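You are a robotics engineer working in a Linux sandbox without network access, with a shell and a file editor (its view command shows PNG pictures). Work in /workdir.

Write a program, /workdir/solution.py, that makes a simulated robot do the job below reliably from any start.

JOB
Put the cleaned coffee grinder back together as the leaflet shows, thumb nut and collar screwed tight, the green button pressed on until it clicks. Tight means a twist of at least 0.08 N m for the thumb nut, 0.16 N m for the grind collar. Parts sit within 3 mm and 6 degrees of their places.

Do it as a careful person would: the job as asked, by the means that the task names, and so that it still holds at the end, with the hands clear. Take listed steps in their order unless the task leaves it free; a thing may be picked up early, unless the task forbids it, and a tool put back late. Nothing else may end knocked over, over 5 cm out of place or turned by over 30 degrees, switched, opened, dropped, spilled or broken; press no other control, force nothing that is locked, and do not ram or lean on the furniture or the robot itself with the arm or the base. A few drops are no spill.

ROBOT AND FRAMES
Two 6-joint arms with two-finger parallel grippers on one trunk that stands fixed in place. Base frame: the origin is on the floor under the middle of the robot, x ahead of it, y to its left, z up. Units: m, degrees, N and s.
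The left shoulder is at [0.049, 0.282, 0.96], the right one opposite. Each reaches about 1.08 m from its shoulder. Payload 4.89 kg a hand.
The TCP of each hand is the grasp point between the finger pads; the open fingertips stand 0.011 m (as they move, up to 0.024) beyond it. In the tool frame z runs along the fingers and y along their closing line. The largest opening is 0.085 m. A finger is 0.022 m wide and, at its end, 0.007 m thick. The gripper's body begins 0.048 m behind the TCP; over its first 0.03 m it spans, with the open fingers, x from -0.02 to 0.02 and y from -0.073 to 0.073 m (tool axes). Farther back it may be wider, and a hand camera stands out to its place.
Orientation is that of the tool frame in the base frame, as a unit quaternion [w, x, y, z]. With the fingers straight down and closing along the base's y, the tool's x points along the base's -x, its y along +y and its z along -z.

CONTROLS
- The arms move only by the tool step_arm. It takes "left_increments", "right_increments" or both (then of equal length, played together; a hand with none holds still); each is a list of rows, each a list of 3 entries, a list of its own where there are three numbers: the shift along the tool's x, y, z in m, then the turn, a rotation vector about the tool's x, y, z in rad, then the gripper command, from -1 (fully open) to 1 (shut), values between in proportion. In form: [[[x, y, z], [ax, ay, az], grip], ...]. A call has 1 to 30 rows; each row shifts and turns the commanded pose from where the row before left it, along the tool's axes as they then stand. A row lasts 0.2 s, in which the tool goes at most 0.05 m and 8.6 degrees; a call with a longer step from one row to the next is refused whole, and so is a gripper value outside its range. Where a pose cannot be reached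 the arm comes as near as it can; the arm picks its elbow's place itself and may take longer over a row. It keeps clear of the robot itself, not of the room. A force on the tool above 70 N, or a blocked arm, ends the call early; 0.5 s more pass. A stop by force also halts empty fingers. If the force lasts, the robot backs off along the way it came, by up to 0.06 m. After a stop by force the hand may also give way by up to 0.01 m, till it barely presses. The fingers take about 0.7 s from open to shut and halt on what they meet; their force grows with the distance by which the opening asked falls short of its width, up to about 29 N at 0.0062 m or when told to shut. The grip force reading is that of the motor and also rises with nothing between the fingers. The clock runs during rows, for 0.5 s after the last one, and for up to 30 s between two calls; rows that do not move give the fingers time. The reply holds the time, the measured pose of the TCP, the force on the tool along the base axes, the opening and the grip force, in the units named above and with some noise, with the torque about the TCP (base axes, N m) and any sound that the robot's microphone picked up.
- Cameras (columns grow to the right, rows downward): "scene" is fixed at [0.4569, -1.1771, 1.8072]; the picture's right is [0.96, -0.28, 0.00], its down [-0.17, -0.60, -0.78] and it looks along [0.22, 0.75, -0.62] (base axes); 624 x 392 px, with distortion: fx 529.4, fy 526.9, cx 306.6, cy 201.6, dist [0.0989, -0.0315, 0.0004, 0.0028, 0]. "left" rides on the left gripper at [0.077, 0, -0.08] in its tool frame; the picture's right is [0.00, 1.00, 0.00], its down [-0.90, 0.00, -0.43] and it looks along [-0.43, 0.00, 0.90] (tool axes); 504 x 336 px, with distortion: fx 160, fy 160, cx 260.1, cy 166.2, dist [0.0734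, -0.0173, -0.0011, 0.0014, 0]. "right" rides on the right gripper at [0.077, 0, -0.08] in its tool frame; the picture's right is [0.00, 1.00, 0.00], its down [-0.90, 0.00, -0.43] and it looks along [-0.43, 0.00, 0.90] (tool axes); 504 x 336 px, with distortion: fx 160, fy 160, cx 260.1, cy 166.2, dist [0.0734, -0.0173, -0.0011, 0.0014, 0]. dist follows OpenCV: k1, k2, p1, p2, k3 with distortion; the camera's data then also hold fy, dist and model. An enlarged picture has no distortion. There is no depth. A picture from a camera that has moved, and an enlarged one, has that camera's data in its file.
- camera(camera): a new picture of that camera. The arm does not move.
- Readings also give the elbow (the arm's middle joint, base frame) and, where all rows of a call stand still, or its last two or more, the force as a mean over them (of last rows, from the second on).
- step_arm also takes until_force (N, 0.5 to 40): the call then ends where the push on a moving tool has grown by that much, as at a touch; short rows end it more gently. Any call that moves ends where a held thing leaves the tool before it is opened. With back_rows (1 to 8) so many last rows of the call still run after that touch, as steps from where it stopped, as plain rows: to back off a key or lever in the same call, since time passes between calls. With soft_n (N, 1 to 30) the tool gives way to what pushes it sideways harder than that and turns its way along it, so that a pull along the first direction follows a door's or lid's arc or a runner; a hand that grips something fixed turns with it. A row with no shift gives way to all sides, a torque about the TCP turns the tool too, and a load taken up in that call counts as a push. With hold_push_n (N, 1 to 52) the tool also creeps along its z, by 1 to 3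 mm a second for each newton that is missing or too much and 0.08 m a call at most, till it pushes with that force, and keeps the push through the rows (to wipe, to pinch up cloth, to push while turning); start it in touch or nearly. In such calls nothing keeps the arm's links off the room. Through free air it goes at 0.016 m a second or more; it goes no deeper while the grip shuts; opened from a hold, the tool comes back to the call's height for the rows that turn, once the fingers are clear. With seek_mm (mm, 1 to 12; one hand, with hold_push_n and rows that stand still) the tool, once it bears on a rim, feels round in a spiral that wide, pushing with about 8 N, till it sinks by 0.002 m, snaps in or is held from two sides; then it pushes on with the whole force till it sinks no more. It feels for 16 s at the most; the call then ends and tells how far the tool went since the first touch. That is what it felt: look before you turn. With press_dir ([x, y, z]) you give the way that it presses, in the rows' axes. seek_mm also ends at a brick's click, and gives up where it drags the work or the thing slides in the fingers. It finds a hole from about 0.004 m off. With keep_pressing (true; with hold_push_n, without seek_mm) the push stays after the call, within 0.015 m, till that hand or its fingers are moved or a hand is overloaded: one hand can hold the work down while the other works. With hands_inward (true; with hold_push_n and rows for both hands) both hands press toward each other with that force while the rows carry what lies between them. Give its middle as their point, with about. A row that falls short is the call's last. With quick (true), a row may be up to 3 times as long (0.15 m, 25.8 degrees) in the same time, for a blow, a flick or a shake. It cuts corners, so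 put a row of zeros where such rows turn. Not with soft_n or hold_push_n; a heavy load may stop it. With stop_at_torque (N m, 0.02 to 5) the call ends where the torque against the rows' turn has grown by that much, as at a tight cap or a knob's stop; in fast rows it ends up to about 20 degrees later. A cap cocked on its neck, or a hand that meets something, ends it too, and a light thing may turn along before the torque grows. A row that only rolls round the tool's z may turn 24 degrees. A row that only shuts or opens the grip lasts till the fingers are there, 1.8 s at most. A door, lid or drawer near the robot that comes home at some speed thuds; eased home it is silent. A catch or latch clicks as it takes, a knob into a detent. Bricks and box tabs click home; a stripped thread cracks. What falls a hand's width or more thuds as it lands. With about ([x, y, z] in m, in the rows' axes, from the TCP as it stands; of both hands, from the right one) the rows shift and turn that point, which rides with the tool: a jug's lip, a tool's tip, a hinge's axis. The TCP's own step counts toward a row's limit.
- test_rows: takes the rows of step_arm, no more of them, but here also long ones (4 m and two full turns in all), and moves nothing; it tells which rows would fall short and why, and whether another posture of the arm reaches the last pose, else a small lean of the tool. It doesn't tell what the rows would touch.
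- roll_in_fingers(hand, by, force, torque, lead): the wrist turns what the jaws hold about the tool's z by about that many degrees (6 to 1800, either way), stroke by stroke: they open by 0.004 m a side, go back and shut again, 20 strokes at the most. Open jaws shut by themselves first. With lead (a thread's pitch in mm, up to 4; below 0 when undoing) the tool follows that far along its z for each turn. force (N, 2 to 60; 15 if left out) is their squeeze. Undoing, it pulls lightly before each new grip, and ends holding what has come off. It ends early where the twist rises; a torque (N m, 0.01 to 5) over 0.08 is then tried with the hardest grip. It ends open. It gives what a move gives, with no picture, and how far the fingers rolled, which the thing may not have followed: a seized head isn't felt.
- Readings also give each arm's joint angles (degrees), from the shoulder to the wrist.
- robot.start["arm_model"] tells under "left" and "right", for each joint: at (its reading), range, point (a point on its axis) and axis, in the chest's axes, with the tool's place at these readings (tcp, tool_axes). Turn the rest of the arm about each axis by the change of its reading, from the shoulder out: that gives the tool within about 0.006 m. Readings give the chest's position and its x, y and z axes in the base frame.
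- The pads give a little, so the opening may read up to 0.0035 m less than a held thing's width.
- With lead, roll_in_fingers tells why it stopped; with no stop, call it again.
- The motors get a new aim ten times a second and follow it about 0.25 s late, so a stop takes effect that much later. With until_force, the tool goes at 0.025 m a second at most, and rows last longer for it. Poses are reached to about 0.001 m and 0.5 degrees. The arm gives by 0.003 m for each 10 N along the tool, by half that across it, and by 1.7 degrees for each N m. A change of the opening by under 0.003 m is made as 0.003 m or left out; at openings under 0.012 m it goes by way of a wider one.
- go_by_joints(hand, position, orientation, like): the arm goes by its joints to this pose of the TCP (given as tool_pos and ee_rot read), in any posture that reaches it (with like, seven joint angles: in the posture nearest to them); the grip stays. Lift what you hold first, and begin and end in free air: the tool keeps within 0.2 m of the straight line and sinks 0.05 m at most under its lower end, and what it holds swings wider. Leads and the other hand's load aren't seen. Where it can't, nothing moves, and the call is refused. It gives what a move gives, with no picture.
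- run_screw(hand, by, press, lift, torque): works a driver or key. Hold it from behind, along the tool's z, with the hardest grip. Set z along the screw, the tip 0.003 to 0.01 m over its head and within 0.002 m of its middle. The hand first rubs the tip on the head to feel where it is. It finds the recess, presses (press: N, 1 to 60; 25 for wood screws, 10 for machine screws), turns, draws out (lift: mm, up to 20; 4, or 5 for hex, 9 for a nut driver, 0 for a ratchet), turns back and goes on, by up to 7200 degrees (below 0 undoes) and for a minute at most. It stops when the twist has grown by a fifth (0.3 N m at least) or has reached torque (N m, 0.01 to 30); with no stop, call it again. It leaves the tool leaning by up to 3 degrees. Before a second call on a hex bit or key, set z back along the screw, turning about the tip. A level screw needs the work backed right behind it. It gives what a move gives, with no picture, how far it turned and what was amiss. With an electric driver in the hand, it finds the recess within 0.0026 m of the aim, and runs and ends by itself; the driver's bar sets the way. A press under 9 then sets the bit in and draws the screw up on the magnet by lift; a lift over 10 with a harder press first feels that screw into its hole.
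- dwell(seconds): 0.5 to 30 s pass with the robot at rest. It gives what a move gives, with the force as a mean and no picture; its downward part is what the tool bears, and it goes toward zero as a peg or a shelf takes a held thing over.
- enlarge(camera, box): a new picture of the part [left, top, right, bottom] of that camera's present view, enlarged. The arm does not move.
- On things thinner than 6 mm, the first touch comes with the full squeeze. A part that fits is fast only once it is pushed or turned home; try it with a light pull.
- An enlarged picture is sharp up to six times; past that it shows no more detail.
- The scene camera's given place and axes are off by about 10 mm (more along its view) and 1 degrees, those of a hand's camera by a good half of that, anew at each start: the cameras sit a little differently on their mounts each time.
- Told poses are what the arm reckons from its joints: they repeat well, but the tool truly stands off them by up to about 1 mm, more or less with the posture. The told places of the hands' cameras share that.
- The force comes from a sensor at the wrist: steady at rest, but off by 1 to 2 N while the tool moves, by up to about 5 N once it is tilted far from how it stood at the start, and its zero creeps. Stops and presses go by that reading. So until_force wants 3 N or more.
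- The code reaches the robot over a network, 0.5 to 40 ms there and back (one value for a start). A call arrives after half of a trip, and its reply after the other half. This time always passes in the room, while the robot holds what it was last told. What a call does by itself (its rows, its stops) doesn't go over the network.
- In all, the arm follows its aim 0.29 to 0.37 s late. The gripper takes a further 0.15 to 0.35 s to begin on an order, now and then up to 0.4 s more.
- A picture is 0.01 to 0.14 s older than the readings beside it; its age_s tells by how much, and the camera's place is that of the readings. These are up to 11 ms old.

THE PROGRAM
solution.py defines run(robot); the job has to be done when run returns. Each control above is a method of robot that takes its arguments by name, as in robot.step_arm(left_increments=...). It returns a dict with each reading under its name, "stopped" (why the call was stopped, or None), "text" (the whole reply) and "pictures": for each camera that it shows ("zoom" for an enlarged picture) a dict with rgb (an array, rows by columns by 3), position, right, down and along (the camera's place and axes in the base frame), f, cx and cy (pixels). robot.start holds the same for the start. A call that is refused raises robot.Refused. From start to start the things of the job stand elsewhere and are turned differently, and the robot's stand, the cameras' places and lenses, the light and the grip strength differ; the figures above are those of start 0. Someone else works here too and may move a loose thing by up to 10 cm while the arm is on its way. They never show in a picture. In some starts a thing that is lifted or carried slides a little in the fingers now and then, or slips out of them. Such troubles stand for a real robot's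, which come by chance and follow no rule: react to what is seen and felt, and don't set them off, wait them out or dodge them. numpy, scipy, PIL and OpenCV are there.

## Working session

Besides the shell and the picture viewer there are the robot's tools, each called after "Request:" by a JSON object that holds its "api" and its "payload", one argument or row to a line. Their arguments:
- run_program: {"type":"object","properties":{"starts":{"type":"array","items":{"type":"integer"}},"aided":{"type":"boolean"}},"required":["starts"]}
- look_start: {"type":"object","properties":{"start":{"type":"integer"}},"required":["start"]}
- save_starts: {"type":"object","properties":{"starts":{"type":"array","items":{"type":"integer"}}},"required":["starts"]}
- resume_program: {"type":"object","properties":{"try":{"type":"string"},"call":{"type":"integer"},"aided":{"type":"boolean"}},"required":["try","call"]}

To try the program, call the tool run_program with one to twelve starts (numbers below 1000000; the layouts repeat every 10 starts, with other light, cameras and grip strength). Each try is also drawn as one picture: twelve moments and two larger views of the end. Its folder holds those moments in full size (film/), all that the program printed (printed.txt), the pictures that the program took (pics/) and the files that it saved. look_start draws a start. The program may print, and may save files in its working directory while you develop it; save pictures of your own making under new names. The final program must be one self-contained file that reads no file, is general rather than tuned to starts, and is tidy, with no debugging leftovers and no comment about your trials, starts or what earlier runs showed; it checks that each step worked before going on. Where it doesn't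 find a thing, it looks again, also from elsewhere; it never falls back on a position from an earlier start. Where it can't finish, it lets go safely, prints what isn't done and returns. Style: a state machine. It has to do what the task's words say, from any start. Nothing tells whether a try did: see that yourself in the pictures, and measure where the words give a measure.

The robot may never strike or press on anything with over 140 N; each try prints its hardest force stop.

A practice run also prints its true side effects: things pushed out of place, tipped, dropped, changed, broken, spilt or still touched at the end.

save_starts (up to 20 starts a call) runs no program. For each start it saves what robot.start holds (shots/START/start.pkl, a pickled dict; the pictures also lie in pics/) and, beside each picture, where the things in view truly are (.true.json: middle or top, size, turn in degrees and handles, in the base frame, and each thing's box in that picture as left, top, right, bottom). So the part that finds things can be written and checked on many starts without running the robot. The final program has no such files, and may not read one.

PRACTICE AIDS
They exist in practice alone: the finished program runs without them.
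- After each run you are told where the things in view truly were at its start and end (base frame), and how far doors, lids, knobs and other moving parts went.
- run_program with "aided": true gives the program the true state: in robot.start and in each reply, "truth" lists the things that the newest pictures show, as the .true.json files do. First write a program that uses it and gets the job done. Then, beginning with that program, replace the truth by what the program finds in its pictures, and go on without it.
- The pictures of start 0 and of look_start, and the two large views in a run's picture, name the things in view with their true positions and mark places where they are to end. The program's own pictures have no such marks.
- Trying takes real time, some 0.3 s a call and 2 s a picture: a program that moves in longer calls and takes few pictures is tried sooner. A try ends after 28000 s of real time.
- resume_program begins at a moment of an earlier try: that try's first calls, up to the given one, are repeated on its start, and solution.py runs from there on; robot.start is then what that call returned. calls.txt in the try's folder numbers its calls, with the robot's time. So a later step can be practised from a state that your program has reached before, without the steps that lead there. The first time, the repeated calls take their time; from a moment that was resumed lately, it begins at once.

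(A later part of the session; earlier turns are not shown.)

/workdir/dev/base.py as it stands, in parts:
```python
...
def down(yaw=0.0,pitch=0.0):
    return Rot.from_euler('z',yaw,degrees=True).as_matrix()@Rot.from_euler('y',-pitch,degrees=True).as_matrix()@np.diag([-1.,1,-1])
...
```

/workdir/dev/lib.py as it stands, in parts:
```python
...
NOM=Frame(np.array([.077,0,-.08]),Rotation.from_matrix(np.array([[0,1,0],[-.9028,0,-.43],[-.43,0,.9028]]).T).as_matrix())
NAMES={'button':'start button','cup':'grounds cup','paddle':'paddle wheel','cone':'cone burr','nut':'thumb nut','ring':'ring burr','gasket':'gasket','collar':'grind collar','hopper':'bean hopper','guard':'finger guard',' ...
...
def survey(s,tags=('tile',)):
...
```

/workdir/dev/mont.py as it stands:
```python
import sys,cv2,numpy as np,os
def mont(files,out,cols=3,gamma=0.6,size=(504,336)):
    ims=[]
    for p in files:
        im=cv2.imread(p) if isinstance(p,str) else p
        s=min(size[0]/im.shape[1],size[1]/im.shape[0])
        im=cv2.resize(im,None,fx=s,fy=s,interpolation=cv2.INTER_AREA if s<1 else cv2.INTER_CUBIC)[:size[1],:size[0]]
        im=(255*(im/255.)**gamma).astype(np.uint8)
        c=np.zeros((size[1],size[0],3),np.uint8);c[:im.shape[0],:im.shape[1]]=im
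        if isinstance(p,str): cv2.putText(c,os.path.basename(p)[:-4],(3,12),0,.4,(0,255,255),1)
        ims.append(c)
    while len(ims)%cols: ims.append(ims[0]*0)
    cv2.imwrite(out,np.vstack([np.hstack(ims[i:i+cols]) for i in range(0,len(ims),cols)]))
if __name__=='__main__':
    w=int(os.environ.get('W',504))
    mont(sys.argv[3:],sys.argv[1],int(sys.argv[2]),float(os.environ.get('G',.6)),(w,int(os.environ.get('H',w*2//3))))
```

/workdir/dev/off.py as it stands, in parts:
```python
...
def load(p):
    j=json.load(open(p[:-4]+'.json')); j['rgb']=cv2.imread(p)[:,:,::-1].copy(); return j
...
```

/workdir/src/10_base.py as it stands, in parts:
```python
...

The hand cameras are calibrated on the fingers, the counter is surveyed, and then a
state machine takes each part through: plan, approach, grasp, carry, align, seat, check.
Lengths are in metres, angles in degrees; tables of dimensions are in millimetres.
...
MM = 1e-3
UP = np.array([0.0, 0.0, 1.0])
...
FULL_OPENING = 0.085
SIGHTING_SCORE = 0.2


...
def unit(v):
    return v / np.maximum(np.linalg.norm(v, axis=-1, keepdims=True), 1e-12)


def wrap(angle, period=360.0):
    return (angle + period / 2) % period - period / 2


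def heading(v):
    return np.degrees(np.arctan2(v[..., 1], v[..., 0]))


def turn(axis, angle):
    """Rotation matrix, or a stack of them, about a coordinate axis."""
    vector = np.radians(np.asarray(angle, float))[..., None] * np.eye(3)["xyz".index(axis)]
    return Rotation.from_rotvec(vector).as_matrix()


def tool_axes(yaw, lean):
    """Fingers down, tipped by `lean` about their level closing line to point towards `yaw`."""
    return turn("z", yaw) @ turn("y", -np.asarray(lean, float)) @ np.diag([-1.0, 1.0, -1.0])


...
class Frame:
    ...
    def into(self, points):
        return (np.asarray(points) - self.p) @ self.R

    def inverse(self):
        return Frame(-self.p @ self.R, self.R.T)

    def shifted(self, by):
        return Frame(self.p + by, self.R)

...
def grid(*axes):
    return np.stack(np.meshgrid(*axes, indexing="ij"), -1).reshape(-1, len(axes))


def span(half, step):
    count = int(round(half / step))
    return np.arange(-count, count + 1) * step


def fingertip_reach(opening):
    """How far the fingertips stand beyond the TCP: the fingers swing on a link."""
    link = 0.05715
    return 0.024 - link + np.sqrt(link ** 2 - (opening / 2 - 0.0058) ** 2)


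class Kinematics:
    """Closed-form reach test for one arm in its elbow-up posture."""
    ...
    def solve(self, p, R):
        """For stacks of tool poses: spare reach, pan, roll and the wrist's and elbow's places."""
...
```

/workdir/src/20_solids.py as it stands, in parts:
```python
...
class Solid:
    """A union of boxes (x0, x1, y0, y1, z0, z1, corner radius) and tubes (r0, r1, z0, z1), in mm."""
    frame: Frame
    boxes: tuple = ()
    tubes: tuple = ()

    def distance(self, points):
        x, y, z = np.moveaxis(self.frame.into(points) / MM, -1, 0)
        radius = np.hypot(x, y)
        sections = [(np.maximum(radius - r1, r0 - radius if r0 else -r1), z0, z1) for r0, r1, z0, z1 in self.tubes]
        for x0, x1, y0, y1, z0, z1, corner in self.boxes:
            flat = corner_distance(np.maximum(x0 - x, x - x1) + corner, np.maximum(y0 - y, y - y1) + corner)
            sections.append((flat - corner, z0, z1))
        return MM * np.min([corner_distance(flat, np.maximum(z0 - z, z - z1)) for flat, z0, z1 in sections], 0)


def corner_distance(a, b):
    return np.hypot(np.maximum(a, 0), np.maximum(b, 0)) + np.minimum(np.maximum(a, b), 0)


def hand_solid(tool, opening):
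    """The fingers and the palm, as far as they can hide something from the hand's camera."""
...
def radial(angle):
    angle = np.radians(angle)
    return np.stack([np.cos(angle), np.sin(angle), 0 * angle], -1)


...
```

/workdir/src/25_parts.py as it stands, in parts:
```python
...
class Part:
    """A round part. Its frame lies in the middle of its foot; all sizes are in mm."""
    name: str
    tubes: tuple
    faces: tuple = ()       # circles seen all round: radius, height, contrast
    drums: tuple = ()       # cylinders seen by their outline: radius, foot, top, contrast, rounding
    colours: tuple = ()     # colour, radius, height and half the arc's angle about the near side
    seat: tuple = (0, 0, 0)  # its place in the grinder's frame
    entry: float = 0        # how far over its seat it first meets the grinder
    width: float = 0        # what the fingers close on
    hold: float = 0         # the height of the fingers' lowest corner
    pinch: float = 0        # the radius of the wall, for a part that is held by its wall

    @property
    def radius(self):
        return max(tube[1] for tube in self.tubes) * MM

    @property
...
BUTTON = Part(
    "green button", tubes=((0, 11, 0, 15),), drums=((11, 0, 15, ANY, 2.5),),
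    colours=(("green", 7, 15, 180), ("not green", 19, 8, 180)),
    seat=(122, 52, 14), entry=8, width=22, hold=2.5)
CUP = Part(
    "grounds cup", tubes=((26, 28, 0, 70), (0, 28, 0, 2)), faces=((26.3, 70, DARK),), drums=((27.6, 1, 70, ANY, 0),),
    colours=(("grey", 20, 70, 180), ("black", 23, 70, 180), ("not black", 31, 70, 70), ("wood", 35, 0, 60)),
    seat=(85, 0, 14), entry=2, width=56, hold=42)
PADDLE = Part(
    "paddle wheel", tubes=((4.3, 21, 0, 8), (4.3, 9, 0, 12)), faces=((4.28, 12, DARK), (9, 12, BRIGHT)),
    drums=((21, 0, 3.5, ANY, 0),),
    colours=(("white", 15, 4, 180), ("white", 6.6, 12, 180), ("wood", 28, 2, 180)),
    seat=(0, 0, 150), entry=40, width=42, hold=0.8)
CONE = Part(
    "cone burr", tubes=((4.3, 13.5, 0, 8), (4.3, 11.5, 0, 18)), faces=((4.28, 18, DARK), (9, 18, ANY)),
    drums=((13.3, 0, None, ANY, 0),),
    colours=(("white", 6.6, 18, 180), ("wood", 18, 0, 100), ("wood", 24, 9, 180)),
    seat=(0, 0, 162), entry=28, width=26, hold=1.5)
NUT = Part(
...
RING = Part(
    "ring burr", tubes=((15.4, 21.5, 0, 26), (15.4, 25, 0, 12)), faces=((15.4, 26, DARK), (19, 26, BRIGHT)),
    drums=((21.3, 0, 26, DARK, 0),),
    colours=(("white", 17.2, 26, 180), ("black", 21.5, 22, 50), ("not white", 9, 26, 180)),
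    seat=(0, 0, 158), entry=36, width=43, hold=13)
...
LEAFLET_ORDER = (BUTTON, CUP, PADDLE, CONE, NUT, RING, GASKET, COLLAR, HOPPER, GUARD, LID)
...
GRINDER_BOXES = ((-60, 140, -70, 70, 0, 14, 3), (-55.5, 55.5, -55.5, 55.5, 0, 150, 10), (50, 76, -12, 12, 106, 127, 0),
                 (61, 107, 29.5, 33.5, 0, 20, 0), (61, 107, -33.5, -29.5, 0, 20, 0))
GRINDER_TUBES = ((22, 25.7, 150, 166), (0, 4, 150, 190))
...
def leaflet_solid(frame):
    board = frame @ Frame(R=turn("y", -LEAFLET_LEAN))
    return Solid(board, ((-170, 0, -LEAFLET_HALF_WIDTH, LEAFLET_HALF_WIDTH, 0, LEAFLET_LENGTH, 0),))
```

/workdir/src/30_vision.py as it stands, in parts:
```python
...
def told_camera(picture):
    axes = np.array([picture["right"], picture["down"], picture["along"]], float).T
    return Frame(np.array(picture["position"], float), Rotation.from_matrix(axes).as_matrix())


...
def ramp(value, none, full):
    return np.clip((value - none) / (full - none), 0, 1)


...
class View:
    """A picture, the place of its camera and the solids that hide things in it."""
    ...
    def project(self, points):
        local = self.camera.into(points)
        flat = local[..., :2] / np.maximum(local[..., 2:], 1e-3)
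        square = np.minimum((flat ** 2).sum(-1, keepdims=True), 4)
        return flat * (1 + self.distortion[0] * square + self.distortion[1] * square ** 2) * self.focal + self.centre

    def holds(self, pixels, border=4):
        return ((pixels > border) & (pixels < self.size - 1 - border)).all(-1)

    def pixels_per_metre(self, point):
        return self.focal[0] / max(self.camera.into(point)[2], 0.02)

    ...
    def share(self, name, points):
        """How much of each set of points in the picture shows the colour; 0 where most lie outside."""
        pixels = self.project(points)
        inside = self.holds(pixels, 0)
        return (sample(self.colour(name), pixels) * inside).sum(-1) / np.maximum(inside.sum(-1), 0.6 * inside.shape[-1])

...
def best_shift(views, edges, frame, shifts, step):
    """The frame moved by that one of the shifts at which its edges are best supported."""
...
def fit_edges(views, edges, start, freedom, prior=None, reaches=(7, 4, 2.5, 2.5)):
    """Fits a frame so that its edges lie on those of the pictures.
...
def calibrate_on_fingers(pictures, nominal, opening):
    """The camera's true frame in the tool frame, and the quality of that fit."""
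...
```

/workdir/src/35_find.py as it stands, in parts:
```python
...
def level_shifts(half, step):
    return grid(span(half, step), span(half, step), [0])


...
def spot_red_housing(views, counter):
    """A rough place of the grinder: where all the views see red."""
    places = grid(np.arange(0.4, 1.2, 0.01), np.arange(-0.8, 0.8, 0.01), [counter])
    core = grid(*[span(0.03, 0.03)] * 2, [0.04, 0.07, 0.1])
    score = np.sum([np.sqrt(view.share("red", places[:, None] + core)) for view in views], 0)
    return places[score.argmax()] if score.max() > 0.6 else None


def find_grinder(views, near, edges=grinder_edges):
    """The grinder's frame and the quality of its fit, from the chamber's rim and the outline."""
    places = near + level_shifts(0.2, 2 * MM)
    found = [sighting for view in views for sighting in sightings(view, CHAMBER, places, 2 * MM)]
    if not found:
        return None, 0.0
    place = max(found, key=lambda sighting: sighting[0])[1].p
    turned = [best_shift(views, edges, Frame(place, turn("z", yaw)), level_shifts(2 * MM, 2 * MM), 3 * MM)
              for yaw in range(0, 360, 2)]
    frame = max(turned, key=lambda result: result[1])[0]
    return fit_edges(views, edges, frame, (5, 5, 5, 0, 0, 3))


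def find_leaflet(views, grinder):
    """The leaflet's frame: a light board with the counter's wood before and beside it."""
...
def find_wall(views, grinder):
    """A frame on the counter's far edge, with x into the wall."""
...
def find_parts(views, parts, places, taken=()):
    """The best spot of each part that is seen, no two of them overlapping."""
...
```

```bash
cd /workdir; cat > src/40_plan.py <<'E'


# ---------------------------------------------------------------- planning

def hand_spheres(opening):
    """Spheres (x, y, z, radius) in the tool frame: those of the fingertips and those of the rest."""
    half, tip = opening / MM / 2, fingertip_reach(opening) / MM
    tips = [(x, half + 3.5, tip - z, 3.5) for x in (-8, 0, 8) for z in (3.2, 12, 23, 34)]
    tips += [(0, half + 7, tip - z, 6.5) for z in (13, 24)]
    links = np.vstack([np.linspace((7, half + 8, tip - 38, 7), (7, half + 26, tip - 51, 7), 3),
                       np.linspace((5, half + 26, tip - 51, 8), (5, 55 + half / 6, -64 - half / 1.85, 9), 4)[1:],
                       np.linspace((14, half + 7, tip - 44, 6), (14, 13, -77, 6), 4)])
    rest = np.vstack([links, links * (-1, 1, 1, 1), (0, 20, -70, 21), (0, 12, -100, 31), (-44, 8, -88, 15), (-44, 8, -104, 15)])
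    middle = [(82, 0, -91, 21), (58, 0, -108, 14)] + [(0, 0, -z, 41) for z in (122, 160, 200)]
    mirror = np.array([1, -1, 1, 1])
    return np.vstack([tips, tips * mirror]) * MM, np.vstack([rest, rest * mirror, middle]) * MM


def blend(a, b, share, yaw_change=None):
    """Tool frames between two others; the turn about the vertical may go the long way round."""
    first, last = (Rotation.from_matrix(frame.R @ tool_axes(0, 0)).as_euler("ZYX", True) for frame in (a, b))
    change = wrap(last - first)
    if yaw_change is not None:
        change[0] = yaw_change + wrap(change[0] - yaw_change)
    turns = Rotation.from_euler("ZYX", first + np.outer(share, change), True).as_matrix() @ tool_axes(0, 0)
    return [Frame(a.p + (b.p - a.p) * s, R) for s, R in zip(share, turns)]


def angle_between(a, b):
    return float(np.degrees(Rotation.from_matrix(a.R.T @ b.R).magnitude()))


@dataclass
class Load:
    """A part in the fingers, with its frame in the tool frame."""
    part: Part
    frame: Frame

    def spheres(self):
        rings = [np.c_[radial(np.arange(0, 360, 30)) * (r1 - 2) + UP * z, np.full(12, 2)]
                 for _, r1, z0, z1 in self.part.tubes for z in (z0 + 2, z1 - 2)]
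        spheres = np.vstack(rings) * MM
        return np.c_[self.frame.out(spheres[:, :3]), spheres[:, 3]]


def grasp_frame(part, lean, side=0):
    """The tool frame in the frame of the part that it holds."""
    axes, tip = tool_axes(0, lean), fingertip_reach(part.width * MM)
    contact = axes @ (np.clip(0.4 * lean, -6, 6) * MM, 0, tip)
    corner = axes @ (np.sign(lean) * 11 * MM, 0, tip)
    return Frame(np.array([-contact[0], side * part.pinch * MM, part.hold * MM - corner[2]]), axes)


def spins(frame, angles):
    return [frame @ Frame(R=R) for R in turn("z", angles)]


class Room:
    """Where things stand, as far as it is known."""

    def __init__(self, grinder):
        self.grinder, self.leaflet, self.wall = grinder, None, None
        self.loose, self.fitted = {}, []

    @property
    def counter(self):
        return self.grinder.p[2]

    def seat(self, part):
        return self.grinder @ Frame(np.array(part.seat) * MM)

    def solids(self, without=None):
        solids = [Solid(self.grinder, GRINDER_BOXES, GRINDER_TUBES)]
        solids += [part.solid(self.seat(part)) for part in self.fitted if part is not without]
        solids += [Solid(frame, tubes=part.tubes, margin=4 * MM) for part, frame in self.loose.items() if part is not without]
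        if self.leaflet:
            solids.append(leaflet_solid(self.leaflet))
        return solids

    def clearance(self, points, solids):
        gap = points[..., 2] - self.counter
        if self.wall:
            gap = np.minimum(gap, -self.wall.into(points)[..., 0] - 5 * MM)
        for solid in solids:
            near = np.linalg.norm(points - solid.frame.p, axis=-1) < solid.size + 0.1
            gap[near] = np.minimum(gap[near], solid.distance(points[near]))
        return gap


class Planner:
    """Judges tool poses for one arm and finds ways between them."""

    def __init__(self, kinematics, room):
        self.kinematics, self.room = kinematics, room

    def costs(self, frames, opening, solids, load=None):
        """A cost for each tool frame: 0 with room and reach to spare, infinite where it cannot be taken."""
        p, R = np.array([frame.p for frame in frames]), np.array([frame.R for frame in frames])
        spare, _, roll, (centre, knuckle, forearm_end, elbow) = self.kinematics.solve(p, R)
        cost = 3 * ramp(spare, 0.04, 0.008) ** 2 + ramp(np.abs(roll), 160, 173)
        cost[(spare < 0.008) | (np.abs(roll) > 173)] = np.inf
        alive = np.isfinite(cost)
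        tips, rest = hand_spheres(opening)
        groups = [(tips, 0.0, 0.001), (rest, 0.002, 0.014)] + ([(load.spheres(), 0.006, 0.015)] if load else [])
        groups = [(p[alive, None] + spheres[:, :3] @ R[alive].swapaxes(1, 2), spheres[:, 3], least, ample)
                  for spheres, least, ample in groups]
        arm = np.stack([centre, knuckle, *np.linspace(forearm_end, elbow, 6)], 1)[alive]
        for points, radii, least, ample in groups + [(arm, 0.06, 0.005, 0.03)]:
            gap = (self.room.clearance(points, solids) - radii).min(1)
            cost[alive] += np.where(gap < least, np.inf, 2 * ramp(gap, ample, least) ** 2)
        return cost

    def track_costs(self, frames, shifts, opening, solids):
        """The worst cost of each tool frame over some shifts of it."""
        moved = [frame.shifted(shift) for frame in frames for shift in shifts]
        return self.costs(moved, opening, solids).reshape(len(frames), -1).max(1)

    def leg(self, a, b):
        """Frames one row apart from one pose to another, within the range of the wrist's roll."""
        _, pan, roll, _ = self.kinematics.solve(np.array([a.p, b.p]), np.array([a.R, b.R]))
        yaw_change = np.diff(pan + roll)[0]
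        tipping = np.degrees(np.abs(np.diff(np.arccos(np.clip([a.R[2, 2], b.R[2, 2]], -1, 1)))))[0]
        turning = max(angle_between(a, b), np.hypot(yaw_change, tipping))
        rows = int(max(np.linalg.norm(b.p - a.p) / TRAVEL_STEP, turning / TURN_STEP)) + 1
        return blend(a, b, np.arange(1, rows + 1) / rows, yaw_change)

    def route(self, start, goal, opening, solids, load=None):
        """The shortest free way that rises and draws back as far as needed, or None."""
        detours = itertools.product((0, 0.03, 0.07, 0.12, 0.18, 0.25, 0.33), (0, 0.06, 0.13, 0.22), (0, 0.06, 0.13, 0.22))
        for rise, *backs in sorted(detours, key=sum):
            level = max(start.p[2], goal.p[2], min(start.p[2], goal.p[2]) + 2 * rise) if rise else 0
            vias = [end.shifted(unit((self.kinematics.base - end.p) * (1, 1, 0)) * back + UP * max(0, level - end.p[2]))
                    for end, back in zip((start, goal), backs)]
            corners = [start, *vias, goal]
            way = [frame for a, b in zip(corners, corners[1:]) if a is vias[0] or np.linalg.norm(a.p - b.p) > MM
                   for frame in self.leg(a, b)]
            halfway = [Frame((a.p + b.p) / 2, b.R) for a, b in zip([start] + way, way)]
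            costs = self.costs([start] + halfway + way, opening, solids, load)
            if costs[2:].max() <= min(max(costs[0], costs[-1]) + 1.5, 9):
                return way
        return None
E
python3 - <<'E'
s=open('/workdir/src/20_solids.py').read()
s=s.replace('''    tubes: tuple = ()

    def distance''','''    tubes: tuple = ()
    margin: float = 0.0

    @property
    def size(self):
        return 1.8 * MM * max(np.abs(piece).max() for piece in (*self.boxes, *self.tubes))

    def distance''')
s=s.replace('''        return MM * np.min([corner_distance(flat, np.maximum(z0 - z, z - z1)) for flat, z0, z1 in sections], 0)''','''        gaps = [corner_distance(flat, np.maximum(z0 - z, z - z1)) for flat, z0, z1 in sections]
        return MM * np.min(gaps, 0) - self.margin''')
open('/workdir/src/20_solids.py','w').write(s)
s=open('/workdir/src/10_base.py').read()
s=s.replace("SIGHTING_SCORE = 0.2\n","SIGHTING_SCORE = 0.28\nTRAVEL_STEP, TURN_STEP = 0.04, 7.0\n")
open('/workdir/src/10_base.py','w').write(s)
s=open('/workdir/src/25_parts.py').read()
s=s.replace("LEAFLET_LENGTH, 0),))","LEAFLET_LENGTH, 0),), margin=8 * MM)")
open('/workdir/src/25_parts.py','w').write(s)
E
cat > src/50_arm.py <<'E'


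# ---------------------------------------------------------------- an arm with its hand and camera

CAMERA_MOUNT = Frame(np.array([0.077, 0.0, -0.08]), turn("y", -25.47) @ turn("z", 90))


class Arm:
    def __init__(self, robot, side):
        self.robot, self.side = robot, side
        self.outward = 1 if side == "left" else -1
        self.reply = robot.start
        self.kinematics = Kinematics(robot.start["arm_model"][side], np.array(robot.start["chest position"]))
        self.lens = robot.start["pictures"][side]
        self.mount = CAMERA_MOUNT
        self.grip = -1.0

    def read(self, name):
        return np.array(self.reply[f"{self.side}_{name}"], float)

    @property
    def pose(self):
        return Frame(self.read("tool_pos"), Rotation.from_quat(np.roll(self.read("ee_rot"), -1)).as_matrix())

    @property
    def opening(self):
        return float(self.read("grip_width"))

    @property
    def force(self):
        return self.read("mean force" if f"{self.side}_mean force" in self.reply else "wrist_force")

    def follow(self, frames, rest=0, **options):
        """Takes the tool through the frames, one a row, then rests some rows. Returns why it stopped, if it did."""
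        rows = [[a.into(b.p).tolist(), Rotation.from_matrix(a.R.T @ b.R).as_rotvec().tolist(), self.grip]
                for a, b in zip([self.pose, *frames], frames)]
        rows += [[[0.0] * 3, [0.0] * 3, self.grip]] * rest
        for first in range(0, len(rows), 30):
            self.reply = self.robot.step_arm(**{f"{self.side}_increments": rows[first:first + 30]}, **options)
            if self.reply["stopped"]:
                break
        return self.reply["stopped"]

    def go(self, goal, step=0.02, **options):
        start = self.pose
        rows = int(max(np.linalg.norm(goal.p - start.p) / step, angle_between(start, goal) / TURN_STEP)) + 1
        return self.follow(blend(start, goal, np.arange(1, rows + 1) / rows), **options)

    def shift(self, by, step=0.02, **options):
        return self.go(self.pose.shifted(by), step, **options)

    def aim_fingers(self, opening):
        self.grip = float(np.clip(1 - 2 * opening / FULL_OPENING, -1, 1))

    def set_fingers(self, opening):
        self.aim_fingers(opening)
        self.follow([], rest=3)

    def zoom(self, point, radius):
        """An enlarged picture of a ball round the point."""
        lens = View(self.lens, self.pose @ self.mount)
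        half = lens.size / 2 * np.clip(2 * radius * lens.pixels_per_metre(point) / lens.size[1], 1 / 6, 1)
        middle = np.clip(lens.project(point), half, lens.size - half)
        box = np.clip(np.r_[middle - half, middle + half], 0, np.tile(lens.size, 2))
        return self.robot.enlarge(camera=self.side, box=box.tolist())["pictures"]["zoom"]

    def look(self, point=None, radius=None, blockers=()):
        """A view from the hand's camera: the whole of it, or enlarged round a point."""
        picture = self.zoom(point, radius) if radius else self.robot.camera(camera=self.side)["pictures"][self.side]
        tool = Frame(self.pose.p, told_camera(picture).R @ CAMERA_MOUNT.R.T)
        return View(picture, tool @ self.mount, [hand_solid(tool, self.opening), *blockers])

    def calibrate(self):
        """Measures how the camera sits on the open hand. Returns whether that worked."""
        pictures = [self.zoom(self.pose.out([0, side * 0.046, -0.01]), 0.027) for side in (-1, 1)]
        self.mount, quality = calibrate_on_fingers(pictures, CAMERA_MOUNT, self.opening)
        return quality > 0.7
E
cat > dev/build.sh <<'E'
#!/bin/sh
# build.sh [extra files...]: solution.py = src/*.py + extras
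cd /workdir; cat src/*.py "$@" > solution.py; python3 -m py_compile solution.py && wc -l solution.py
E
chmod +x dev/build.sh
cat > dev/t_plan.py <<'E'
from lib import *
print(CAMERA_MOUNT.R-NOM.R)
LEANS=(0,10,-10,20,-20,30,-30,40,-40)
for s in range(10):
    V,tr,S=survey(s,('full',));room=Room(tr['body']);room.leaflet=find_leaflet(V,room.grinder)
    if os.path.exists(f'/workdir/keep/wall{s}.pkl'): room.wall=Frame(*pickle.load(open(f'/workdir/keep/wall{s}.pkl','rb')))
    else:
        for v in V: v.blockers+=room.solids()
        room.wall=find_wall(V,room.grinder);pickle.dump((room.wall.p,room.wall.R),open(f'/workdir/keep/wall{s}.pkl','wb'))
    room.loose={p:Frame(tr[k].p,tr[k].R@turn('z',90)) for k,p in zip(NAMES,LEAFLET_ORDER)}
    P={h:Planner(Kinematics(S['arm_model'][h],np.array(S['chest position'])),room) for h in('left','right')}
    out=[];t=time.time()
    for part in LEAFLET_ORDER:
        sol=room.solids(part);res=[]
        for h,pl in P.items():
            for lean in LEANS:
                for side in ((-1,1) if part.pinch else (0,)):
                    g=grasp_frame(part,lean,side);A=np.arange(0,360,10)
                    a=pl.track_costs([f@g for f in spins(room.loose[part],A)],[0*UP,.04*UP],min(.085,(part.width+20)*MM),sol)
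                    sh=[0*UP,room.grinder.R[:,0]*.05] if part is CUP else [0*UP+(.017*UP if part is PADDLE else .004*UP if part is CONE else 0),(part.entry+10)*MM*UP]
                    b=pl.track_costs([f@g for f in spins(room.seat(part),A)],sh,(part.width+8)*MM,sol)
                    c=(a+np.minimum(b,np.roll(b,18))).min() if part is RING else a.min()+b.min()
                    res.append((round(float(c+(lean/25)**2),1),h[0],lean,round(float(a.min()),1),round(float(b.min()),1)))
        r=min(res);out.append(f"{part.name[:5]}:{r[1]}{r[2]}({r[3]},{r[4]})" if r[0]<99 else f"{part.name[:5]}:NONE pick{min((x[3],x[1],x[2]) for x in res)} place{min((x[4],x[1],x[2]) for x in res)}")
        del room.loose[part];room.fitted.append(part)
    print(s,round(time.time()-t),*out)
E
cd dev; python3 t_plan.py
```

```text
[[ 0.  0. -0.]
 [-0.  0. -0.]
 [ 0. -0. -0.]]
0 2 green:l-10(0.0,0.2) groun:NONE pick(0.0, 'l', -40) place(inf, 'l', -40) paddl:l-10(0.0,0.0) cone :l0(0.0,0.0) thumb:r0(0.0,0.0) ring :l0(0.0,0.0) gaske:l0(0.0,0.0) grind:l0(0.0,0.0) bean :r0(0.0,0.0) finge:l-10(0.0,0.4) hoppe:r-10(0.0,0.0)
1 2 green:l-10(0.0,0.0) groun:l20(0.3,0.0) paddl:l-20(0.0,0.0) cone :r-10(0.0,0.0) thumb:r-10(0.0,0.0) ring :l20(0.0,0.0) gaske:l-20(0.0,0.0) grind:l20(0.0,0.0) bean :r-10(0.0,0.0) finge:l20(0.4,1.1) hoppe:r-20(0.0,0.0)
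2 2 green:l-10(0.0,0.0) groun:l20(0.5,0.0) paddl:r-20(0.0,0.0) cone :r-20(0.0,0.0) thumb:r-20(0.0,0.0) ring :l-30(0.0,0.0) gaske:l-40(1.9,0.0) grind:l-30(0.0,0.0) bean :r-20(0.0,0.0) finge:NONE pick(0.0, 'l', -40) place(1.0, 'r', -20) hoppe:r20(0.0,0.3)
3 2 green:l-10(0.0,0.0) groun:l20(0.0,0.0) paddl:r-20(0.3,0.0) cone :r-10(0.0,0.0) thumb:r0(0.0,0.0) ring :l-20(0.0,0.0) gaske:l-20(0.0,0.0) grind:r0(0.0,0.0) bean :r0(0.0,0.0) finge:l-20(0.0,1.0) hoppe:r-10(0.0,0.0)
4 2 green:l-10(0.0,0.0) groun:l20(0.0,0.0) paddl:l20(0.4,0.0) cone :l0(0.0,0.0) thumb:r-40(0.0,0.0) ring :l0(0.0,0.0) gaske:l0(0.0,0.0) grind:l0(0.0,0.0) bean :l0(0.0,0.0) finge:l0(0.0,0.3) hoppe:l-10(0.0,0.0)
5 2 green:r-10(0.3,0.1) groun:r10(0.0,1.2) paddl:r-10(0.0,0.0) cone :l-30(0.0,0.0) thumb:r20(0.0,0.0) ring :r-10(0.0,0.0) gaske:l40(0.8,0.0) grind:l30(0.0,0.1) bean :r0(0.0,0.0) finge:r-10(0.0,0.4) hoppe:r0(0.0,0.0)
6 2 green:l-10(0.0,0.0) groun:l20(0.0,0.0) paddl:NONE pick(inf, 'l', -40) place(0.0, 'l', -40) cone :l20(0.0,0.0) thumb:l-10(0.0,0.0) ring :l-10(0.0,0.0) gaske:l-10(0.0,0.0) grind:l20(0.0,0.0) bean :l-10(0.0,0.0) finge:l-10(0.0,0.4) hoppe:r30(0.0,0.0)
7 2 green:r-10(0.0,0.0) groun:l20(0.0,0.0) paddl:r-20(0.0,0.0) cone :r-10(0.0,0.0) thumb:r-10(0.0,0.0) ring :r10(0.0,0.1) gaske:l40(0.2,0.0) grind:l30(0.0,0.0) bean :r-10(0.0,0.2) finge:NONE pick(0.0, 'l', -40) place(1.0, 'r', -20) hoppe:r-20(0.0,0.0)
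8 2 green:l-10(0.0,0.0) groun:NONE pick(0.0, 'l', -40) place(inf, 'l', -40) paddl:l0(0.0,0.0) cone :l0(0.0,0.0) thumb:l10(0.2,0.0) ring :l0(0.0,0.0) gaske:l0(0.0,0.0) grind:l0(0.0,0.0) bean :l0(0.0,0.0) finge:l0(0.1,0.3) hoppe:l20(0.6,0.0)
9 2 green:NONE pick(0.0, 'l', -40) place(inf, 'l', -40) groun:NONE pick(0.0, 'l', -40) place(inf, 'l', -40) paddl:l-10(0.0,0.0) cone :l-10(0.0,0.0) thumb:r-20(0.0,0.0) ring :l-10(0.0,0.0) gaske:l-10(0.0,0.0) grind:l10(0.0,0.0) bean :l-10(0.0,0.0) finge:l10(0.0,0.5) hoppe:r-30(0.0,0.0)
```

```bash
cd /workdir; python3 - <<'E'
s=open('/workdir/src/35_find.py').read()
s=s.replace('''    turned = [best_shift(views, edges, Frame(place, turn("z", yaw)), level_shifts(2 * MM, 2 * MM), 3 * MM)
              for yaw in range(0, 360, 2)]
    frame = max(turned, key=lambda result: result[1])[0]
''','''    plate = grid(np.linspace(70, 130, 5), span(60, 20), [14]) * MM
    turned = [best_shift(views, edges, Frame(place, turn("z", yaw)), level_shifts(2 * MM, 2 * MM), 3 * MM)
              for yaw in range(0, 360, 2)]
    scores = [score - max(view.share("wood", frame.out(plate)) for view in views) for frame, score in turned]
    frame = turned[np.argmax(scores)][0]
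''')
s+='''

def turn_to_tabs(view, frame):
    """The ring burr's frame, turned so that its red tabs lie along y."""
    tab = grid(span(4, 1), [22.5, 24.5], np.linspace(1, 9, 5)) * MM
    tabs = np.vstack([tab, tab * (1, -1, 1)])
    turned = spins(frame, span(90, 1)[:-1])
    score = view.share("red", np.array([candidate.out(tabs) for candidate in turned]))
    weight = ramp(score, 0.7 * score.max(), score.max() + 1e-6)
    angle = heading(weight @ radial(2 * span(90, 1)[:-1])) / 2
    return frame @ Frame(R=turn("z", angle))
'''
open('/workdir/src/35_find.py','w').write(s)
E
cat > src/60_job.py <<'E'


# ---------------------------------------------------------------- the job

LEANS = (0, 10, -10, 20, -20, 30, -30, 40, -40)


@dataclass
class Move:
    """How one part is to be taken and put down."""
    arm: Arm
    grasp: Frame    # the tool in the part's frame
    source: Frame   # the part where it stands, turned as it is taken
    target: Frame   # the part where it goes, turned as it is put


class Assembly:
    def __init__(self, robot):
        self.robot = robot
        self.arms = [Arm(robot, "left"), Arm(robot, "right")]
        self.room = self.part = self.move = self.load = None

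    @property
    def arm(self):
        return self.move.arm

    def planner(self, arm):
        return Planner(arm.kinematics, self.room)

    def travel(self, arm, goal, load=None):
        way = self.planner(arm).route(arm.pose, goal, arm.opening, self.room.solids(), load)
        if way is None:
            raise RuntimeError("no way")
        return arm.follow(way, rest=2)

    def park(self, arm):
        goal = Frame(np.array([0.48, 0.5 * arm.outward, 1.2]), tool_axes(15 * arm.outward, 0))
        if np.linalg.norm(goal.p - arm.pose.p) > 0.02:
            self.travel(arm, goal)

    def survey(self):
        near = spot_red_housing([View(p, told_camera(p)) for p in self.robot.start["pictures"].values()], COUNTER_HEIGHT)
        for arm in self.arms:
            arm.go(Frame(np.array([0.72, near[1] + 0.28 * arm.outward, 1.19]), tool_axes(0, 15)), TRAVEL_STEP, rest=2)
            print("calibrated", arm.calibrate())
        grinder, quality = find_grinder([arm.look(near + 0.1 * UP, 0.17) for arm in self.arms], near)
        print("grinder", grinder.p, grinder.yaw, quality)
        self.room = room = Room(grinder)
        wide = [arm.look(blockers=room.solids()) for arm in self.arms]
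        room.leaflet = find_leaflet(wide, grinder)
        for view in wide:
            view.blockers[1:] = room.solids()
        room.wall = find_wall(wide, grinder)
        tiles = [arm.look(np.array([x, arm.pose.p[1] + y, room.counter]), 0.16, room.solids())
                 for arm in self.arms for x in (0.66, 0.93) for y in (-0.17, 0.17)]
        places = grid(np.arange(0.45, 1.15, 2 * MM), grinder.p[1] + span(0.75, 2 * MM), [room.counter])
        room.loose = find_parts(tiles, LEAFLET_ORDER, places)
        return "plan"

    def plan(self):
        room = self.room
        todo = [part for part in LEAFLET_ORDER if part not in room.fitted]
        if not todo:
            return None
        self.part = part = todo[0]
        solids, options, angles = room.solids(part), [], np.arange(0, 360, 10)
        sources, targets = spins(room.loose[part], angles), spins(room.seat(part), angles)
        way_in = [UP * part.release * MM, self.entry(part)]
        for arm, lean, side in itertools.product(self.arms, LEANS, (-1, 1) if part.pinch else (0,)):
            grasp = grasp_frame(part, lean, side)
            take = self.planner(arm).track_costs([f @ grasp for f in sources], [0 * UP, 0.03 * UP, 0.06 * UP], self.wide(part), solids)
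            put = self.planner(arm).track_costs([f @ grasp for f in targets], way_in, (part.width + 8) * MM, solids)
            cost = take[:, None] + put + ((lean + 3) / 25) ** 2
            cost += np.abs(wrap(np.array([f.yaw for f in sources])[:, None] - [f.yaw for f in targets])) / 900
            if part is RING:
                cost[(angles[:, None] - angles) % 180 != 0] = np.inf
            i, j = np.unravel_index(cost.argmin(), cost.shape)
            options.append((cost[i, j], Move(arm, grasp, sources[i], targets[j]), lean))
        cost, self.move, lean = min(options, key=lambda option: option[0])
        print(part.name, self.arm.side, "lean", lean, "cost", round(cost, 2), round(self.move.source.yaw), round(self.move.target.yaw))
        return "approach" if np.isfinite(cost) else None

    def wide(self, part):
        return min(FULL_OPENING, (part.width + 20) * MM)

    def entry(self, part):
        if part is CUP:
            return self.room.grinder.R @ (0.055, 0, 0.018)
        return UP * (part.entry + 12) * MM

    def approach(self):
        arm, part, move = self.arm, self.part, self.move
        for other in self.arms:
            if other is not arm:
                self.park(other)
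        arm.set_fingers(self.wide(part))
        self.travel(arm, (move.source @ move.grasp).shifted(UP * (part.height - part.hold * MM + 0.025)))
        view = arm.look(move.source.p + UP * part.height / 2, 1.3 * part.radius + 0.02, self.room.solids(part))
        found = find_parts([view], [part], move.source.p + level_shifts(0.02, 2 * MM))
        if not found:
            view = arm.look(move.source.p, 0.15, self.room.solids(part))
            self.room.loose.update(find_parts([view], [part], move.source.p + level_shifts(0.14, 2 * MM)))
            return "plan"
        frame, quality = fit_edges([view], part.edges, Frame(found[part].p, self.room.loose[part].R), (5, 5, 0.5, 0, 0, 0))
        if part is RING:
            frame = turn_to_tabs(view, frame)
        change = wrap(frame.yaw - self.room.loose[part].yaw)
        print(" seen", (frame.p - move.source.p) / MM, round(quality, 2), change)
        self.room.loose[part] = frame
        move.source = Frame(frame.p, turn("z", change) @ move.source.R)
        return "plan" if abs(change) > 5 else "grasp"

    def grasp(self):
        arm, part, move = self.arm, self.part, self.move
        goal = move.source @ move.grasp
        arm.go(goal.shifted(UP * (part.height - part.hold * MM + 0.005)), rest=1)
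        arm.go(goal, 0.005, rest=2, until_force=6)
        arm.set_fingers(0)
        self.load = Load(part, arm.pose.inverse() @ move.source)
        print(" width", arm.opening, arm.force)
        self.see_load()
        del self.room.loose[part]
        arm.shift(UP * 0.03, 0.01)
        return "carry"

    def see_load(self):
        arm, part = self.arm, self.part
        expected = arm.pose @ self.load.frame
        view = arm.look(expected.out(UP * part.height / 2), 1.3 * part.radius + 0.012)
        frame, quality = fit_edges([view], part.edges, expected, (2, 2, 2, 3, 3, 3), reaches=(12, 7, 4, 2.5, 2.5))
        print(" in hand", expected.into(frame.p) / MM, expected.R.T @ frame.R[:, 2] * 57.3, round(quality, 2))
        return frame

    def carry(self):
        self.travel(self.arm, (self.move.target @ self.load.frame.inverse()).shifted(self.entry(self.part)), self.load)
        return "align"

    def align(self):
        arm, part, room = self.arm, self.part, self.room
        held = self.see_load()
        blockers = [part.solid(held)] + [p.solid(room.seat(p)) for p in room.fitted]
        if part in (BUTTON, CUP):
            view = arm.look(room.seat(part).p, 0.05 if part is BUTTON else 0.08, blockers)
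        else:
            view = arm.look(room.grinder.out((0, 0, 0.16)), 0.04, blockers)
        frame, _ = best_shift([view], grinder_edges, room.grinder, level_shifts(4 * MM, 0.5 * MM), 0.5 * MM)
        frame, quality = fit_edges([view], grinder_edges, frame, (3, 3, 0.5, 0, 0, 1))
        print(" grinder", (frame.p - room.grinder.p) / MM, frame.yaw - room.grinder.yaw, round(quality, 2))
        if quality > 0.5:
            self.move.target = frame @ room.grinder.inverse() @ self.move.target
            room.grinder = frame
        return "seat"

    def height(self):
        return self.room.grinder.into((self.arm.pose @ self.load.frame).p) / MM

    def seat(self):
        arm, part = self.arm, self.part
        goal = self.move.target @ self.load.frame.inverse()
        if part is CUP:
            arm.go(goal.shifted(self.entry(part) * (1, 1, 0) + 2 * MM * UP), 0.005, rest=1)
        arm.go(goal.shifted(UP * (part.entry + 3 * (part is not CUP)) * MM), 0.005, rest=2)
        print(" over", self.height(), arm.force)
        arm.go(goal.shifted(UP * (part.release - 6 * (part.release == 0)) * MM), 0.002, until_force=5)
        arm.follow([], rest=3)
        print(" down", self.height(), arm.force)
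        return "release"

    def release(self):
        arm, part = self.arm, self.part
        arm.set_fingers((part.width + 10) * MM)
        arm.shift(UP * 0.05, 0.01, rest=2)
        arm.look(self.room.seat(part).p, part.radius + 0.03)
        self.room.fitted.append(part)
        return "plan"

    def run(self, state="survey"):
        while state:
            state = getattr(self, state)()


def run(robot):
    Assembly(robot).run()
E
python3 - <<'E'
s=open('/workdir/src/25_parts.py').read()
s=s.replace("    width: float = 0 ","    release: float = 0      # how far over its seat the fingers have to let it go\n    width: float = 0 ")
s=s.replace("entry=40, width=42","entry=40, release=17, width=42").replace("entry=28, width=26","entry=28, release=4, width=26")
open('/workdir/src/25_parts.py','w').write(s)
E
cat > dev/rec.py <<'E'


# ================= dev recorder (not in the final program)
import pickle as _pk, base64 as _b64, zlib as _zl, traceback as _tb, dataclasses as _dc, enum as _en, time as _tm
np.set_printoptions(precision=2, suppress=True, linewidth=170)
_NAMES = {'green button': 'start button'}
class _Rec:
    def __init__(s, robot):
        s._r = robot; s.start = robot.start; s.Refused = robot.Refused; s.n = 0; s.log = []; s.truth = {}; s.state = ''; s.t = 0
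        for t in robot.start.get('truth', []): s.truth[t['name']] = t
    def __getattr__(s, name):
        f = getattr(s._r, name)
        def call(**k):
            o = f(**k); s.n += 1; s.t = o.get('time_s', s.t)
            for t in o.get('truth') or []: s.truth[t['name']] = t
            e = {a: b for a, b in o.items() if a != 'pictures'}
            s.log.append(dict(n=s.n, call=name, args=k, reply=e, state=s.state))
            if o['stopped']: print(f'   [{s.n}] stop:', o['stopped'])
            for a in o:
                if 'sound' in a or 'heard' in a: print(f'   [{s.n}]', a, o[a])
            return o
        return call
def _dump(o):
    if isinstance(o, Part): return ('#P', o.name)
    if isinstance(o, Arm): return ('#A', o.side)
    if isinstance(o, _Rec): return ('#R',)
    if isinstance(o, _en.Enum): return ('#E', o.name)
    if type(o).__name__ in globals() and hasattr(o, '__dict__') and not isinstance(o, dict): return ('#O', type(o).__name__, _dump(vars(o)))
    if isinstance(o, dict): return ('#D', type(o), [(_dump(a), _dump(b)) for a, b in o.items()])
    if isinstance(o, (list, set)): return ('#L', type(o), [_dump(a) for a in o])
    return o
def _load(o, job):
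    if isinstance(o, tuple) and o and isinstance(o[0], str) and o[0][:1] == '#':
        if o[0] == '#P': return [p for p in LEAFLET_ORDER if p.name == o[1]][0]
        if o[0] == '#A': return job.arms[o[1] == 'right']
        if o[0] == '#R': return job.robot
        if o[0] == '#E': return State[o[1]]
        if o[0] == '#D': return o[1]({_load(a, job): _load(b, job) for a, b in o[2]})
        if o[0] == '#L': return o[1](_load(a, job) for a in o[2])
        x = object.__new__(globals()[o[1]]); vars(x).update(_load(o[2], job)); return x
    return o
_RESUME = None
_STOP = None
_HOOK = None
def truth_of(job, part):
    t = job.robot.truth.get(_NAMES.get(part.name, part.name)); b = job.robot.truth.get('grinder body')
    if not t or not b: return ''
    R = turn('z', b['yaw'] - 90); G = Frame(np.r_[b['centre'][:2], .822] - .04 * R[:, 0], R)
    return f"truth xy {G.into(t['centre'])[:2] / MM} z {(np.array(t['foot_top_z']) - .822) / MM} tilt {t['tilt']} yaw {wrap(t['yaw'] - b['yaw']):.0f} body {b['centre'][:2]} {b['yaw']}"
def run(robot):
    rec = _Rec(robot); saves = []; views = []
    state = None
    if _RESUME:
        start, state, data, arms, rec.n = _pk.loads(_zl.decompress(_b64.b64decode(_RESUME)))
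        rec.start = start
    job = Assembly(rec)
    if _RESUME:
        vars(job).update(_load(data, job))
        for arm, a in zip(job.arms, arms): vars(arm).update(_load(a, job))
    look = Arm.look
    def looking(arm, *a, **k):
        v = look(arm, *a, **k)
        views.append(dict(n=rec.n, state=rec.state, side=arm.side, cam=(v.camera.p, v.camera.R), mount=(arm.mount.p, arm.mount.R), opening=arm.opening,
                          truth=dict(rec.truth), job=_dump({a: b for a, b in vars(job).items() if not callable(b)})))
        return v
    Arm.look = looking
    init = View.__init__
    def wrapped(name, f):
        def g():
            part = job.part.name if job.part else ''
            rec.state = f'{name}:{part}'
            saves.append((name, part, _dump({a: b for a, b in vars(job).items() if not callable(b)}),
                          [_dump({a: b for a, b in vars(arm).items() if a != 'lens' and b is not rec.start}) for arm in job.arms], rec.n))
            if _STOP and _STOP(name, part): return None
            print(f'[{rec.n}] {rec.t:.0f}s {name}')
            out = f()
            if name in ('release', 'check'): print('   ', truth_of(job, job.part))
            return out
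        return g
    names = [s.name.lower() for s in State] if 'State' in globals() else 'survey plan approach grasp carry align seat release'.split()
    for name in names:
        if hasattr(job, name): setattr(job, name, wrapped(name, getattr(job, name)))
    try:
        if _HOOK: _HOOK(job)
        elif state: job.run(State[state.upper()] if 'State' in globals() else state)
        else: job.run()
    except Exception: _tb.print_exc(file=__import__('sys').stdout)
    finally:
        Arm.look = look
        start = {k: v for k, v in rec.start.items() if k != 'truth'}
        start['pictures'] = {k: dict(v, rgb=np.zeros_like(v['rgb'])) for k, v in start['pictures'].items()}
        _pk.dump(dict(start=start, saves=saves, log=rec.log, views=views), open('rec.pkl', 'wb'))
        print('calls', rec.n, 'time', rec.t, 'cpu', round(_tm.process_time()))
E
cat > dev/resume.py <<'E'
"""resume.py RUN STATE PART [extra.py...] : builds a solution that resumes at the last such state (or STATE = call number)"""
import sys,pickle,zlib,base64,subprocess,glob
run=glob.glob(f'/workdir/runs/{sys.argv[1]}*')[0];R=pickle.load(open(run+'/rec.pkl','rb'))
S=[s for s in R['saves'] if s[0]==sys.argv[2] and (sys.argv[3] in s[1] or sys.argv[3]==str(s[4]))][0]
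blob=base64.b64encode(zlib.compress(pickle.dumps((R['start'],S[0],S[2],S[3],S[4])))).decode()
open('/tmp/res.py','w').write(f'_RESUME="{blob}"\n')
subprocess.run(['/workdir/dev/build.sh','dev/rec.py','/tmp/res.py']+sys.argv[4:])
print('try',run.split('/')[-1],'call',S[4])
E
dev/build.sh dev/rec.py
```

```text
1177 solution.py
```

Request:
{"api": "run_program", "payload": {
  "starts": [3],
  "aided": true
}}

```text
start 3: the program ran to its end; ended at 320 s after 191 calls; force stops 0; side effects: grinder guard is still touched; picture: runs/006_start3/film.png
truly, at the start (base frame, m): grinder body middle [0.736, -0.103, 0.917], turned -98.0 degrees; paddle wheel middle [0.943, -0.124, 0.828], turned -55.0 degrees; cone burr middle [0.801, 0.029, 0.831], turned -63.0 degrees; ring burr middle [0.92, 0.197, 0.835], turned 102.0 degrees; gasket middle [0.771, 0.264, 0.827], turned -87.0 degrees; bean hopper middle [0.674, -0.278, 0.864], turned -85.0 degrees; finger guard middle [0.936, 0.083, 0.849], turned 27.0 degrees; hopper lid middle [0.62, -0.617, 0.836], turned 76.0 degrees; grounds cup middle [0.905, 0.333, 0.857], turned -126.0 degrees; thumb nut middle [0.626, -0.383, 0.829], turned 29.0 degrees; grind collar middle [0.652, 0.098, 0.847], turned -73.0 degrees; start button middle [0.728, 0.167, 0.829], turned 28.0 degrees
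truly, at the end (base frame, m): grinder body middle [0.736, -0.103, 0.917], turned -98.0 degrees; paddle wheel middle [0.775, -0.108, 0.978], turned -56.0 degrees; cone burr middle [0.776, -0.108, 0.993], turned -63.0 degrees; ring burr middle [0.776, -0.108, 0.993], turned 82.0 degrees; gasket middle [0.776, -0.108, 1.007], turned -81.0 degrees; bean hopper middle [0.775, -0.108, 1.055], turned -83.0 degrees; finger guard middle [0.936, 0.083, 0.879], turned 27.0 degrees; hopper lid middle [0.62, -0.617, 0.836], turned 76.0 degrees; grounds cup middle [0.693, -0.097, 0.871], turned -103.0 degrees; grind collar middle [0.775, -0.108, 1.001], turned -72.0 degrees; start button middle [0.648, -0.143, 0.845], turned 31.0 degrees; top plan drawer middle [0.723, -0.074, 0.693], slid to 0.0 (shut 0.0, open 0.306); top workshop drawer middle [0.772, 0.343, 0.693], slid to 0.0 (shut 0.0, open 0.306)
truly, parts that move: top workshop drawer slides from 0 (shut) to 306 (open) mm: 0 at the start, 0 to 0 on the way, 0 at the end; top plan drawer slides from 0 (shut) to 306 (open) mm: 0 at the start, 0 to 0 on the way, 0 at the end; third workshop drawer slides from 0 (shut) to 306 (open) mm: 0 at the start, 0 to 0 on the way, 0 at the end; third plan drawer slides from 0 (shut) to 306 (open) mm: 0 at the start, 0 to 0 on the way, 0 at the end; top guest drawer slides from 0 (shut) to 306 (open) mm: 0 at the start, 0 to 0 on the way, 0 at the end; third guest drawer slides from 0 (shut) to 306 (open) mm: 0 at the start, 0 to 0 on the way, 0 at the end
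 [ -0.21  -0.5  195.73] [ 0.23 -0.58  1.17]
[144] 241s release
    truth xy [-0.31 -0.62] z [179. 190.] tilt 0 yaw 17 body [0.736, -0.103] -98.0
[147] 245s plan
grind collar right lean 0 cost 0.02 -70 -68
[147] 245s approach
 seen [ 0.3   0.83 -0.15] 0.92 0.0
[151] 257s grasp
 width 0.0601 [ 0.43  0.1  -0.21]
 in hand [ 0.18 -0.14  0.3 ] [ 0.01 -0.05 57.3 ] 0.76
[156] 264s carry
[157] 267s align
 in hand [-0.09 -0.17  0.41] [ 0.19 -0.01 57.3 ] 0.69
 grinder [0.58 0.08 0.  ] -0.49635696807072804 0.83
[159] 267s seat
 over [  0.21  -0.32 197.26] [ 0.78  0.02 -0.33]
   [161] stop: stopped in row 24 (right hand): the force on the tool changed by as much as was asked; the commanded pose now lies on the row's line, as far along as the tool got
 down [ -0.26  -0.   154.16] [0.53 0.38 0.05]
[162] 275s release
    truth xy [ 0.68 -0.48] z [154. 204.] tilt 0 yaw 26 body [0.736, -0.103] -98.0
[165] 279s plan
bean hopper right lean 0 cost 0.02 -130 -128
[165] 279s approach
 seen [ 0.49  0.06 -0.09] 0.95 0.0
[168] 284s grasp
 width 0.0032 [ 0.27  0.32 -0.45]
 in hand [ 0.1  -0.92  0.51] [ 0.21  0.09 57.3 ] 0.88
[173] 291s carry
[174] 294s align
 in hand [ 0.12 -0.86  0.52] [ 0.24  0.08 57.3 ] 0.81
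 grinder [ 1.  -0.5  0. ] 0.0 0.0
[176] 294s seat
 over [ -0.44   0.19 202.51] [ 0.69 -0.2  -0.7 ]
   [178] stop: stopped in row 9 (right hand): the force on the tool changed by as much as was asked; the commanded pose now lies on the row's line, as far along as the tool got
 down [ -0.36   0.02 189.95] [0.45 0.42 0.2 ]
[179] 299s release
    truth xy [ 0.68 -0.48] z [190. 275.] tilt 0 yaw 15 body [0.736, -0.103] -98.0
[182] 303s plan
finger guard left lean -20 cost 1.5 130 132
[182] 303s approach
 seen [1.67 0.1  0.  ] 0.64 0.0
[186] 313s grasp
 width 0.014 [ 0.3  -0.41  0.61]
 in hand [-0.1  -0.29  0.21] [ 0.37 -0.2  57.3 ] 0.56
[191] 320s carry
Traceback (most recent call last):
  File "solution.py", line 1170, in run
    else: job.run()
          ~~~~~~~^^
  File "solution.py", line 1080, in run
    state = getattr(self, state)()
  File "solution.py", line 1160, in g
    out = f()
  File "solution.py", line 1036, in carry
    self.travel(self.arm, (self.move.target @ self.load.frame.inverse()).shifted(self.entry(self.part)), self.load)
    ~~~~~~~~~~~^^^^^^^^^^^^^^^^^^^^^^^^^^^^^^^^^^^^^^^^^^^^^^^^^^^^^^^^^^^^^^^^^^^^^^^^^^^^^^^^^^^^^^^^^^^^^^^^^^^^
  File "solution.py", line 934, in travel
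    raise RuntimeError("no way")
RuntimeError: no way
calls 191 time 319.8 cpu 35
```

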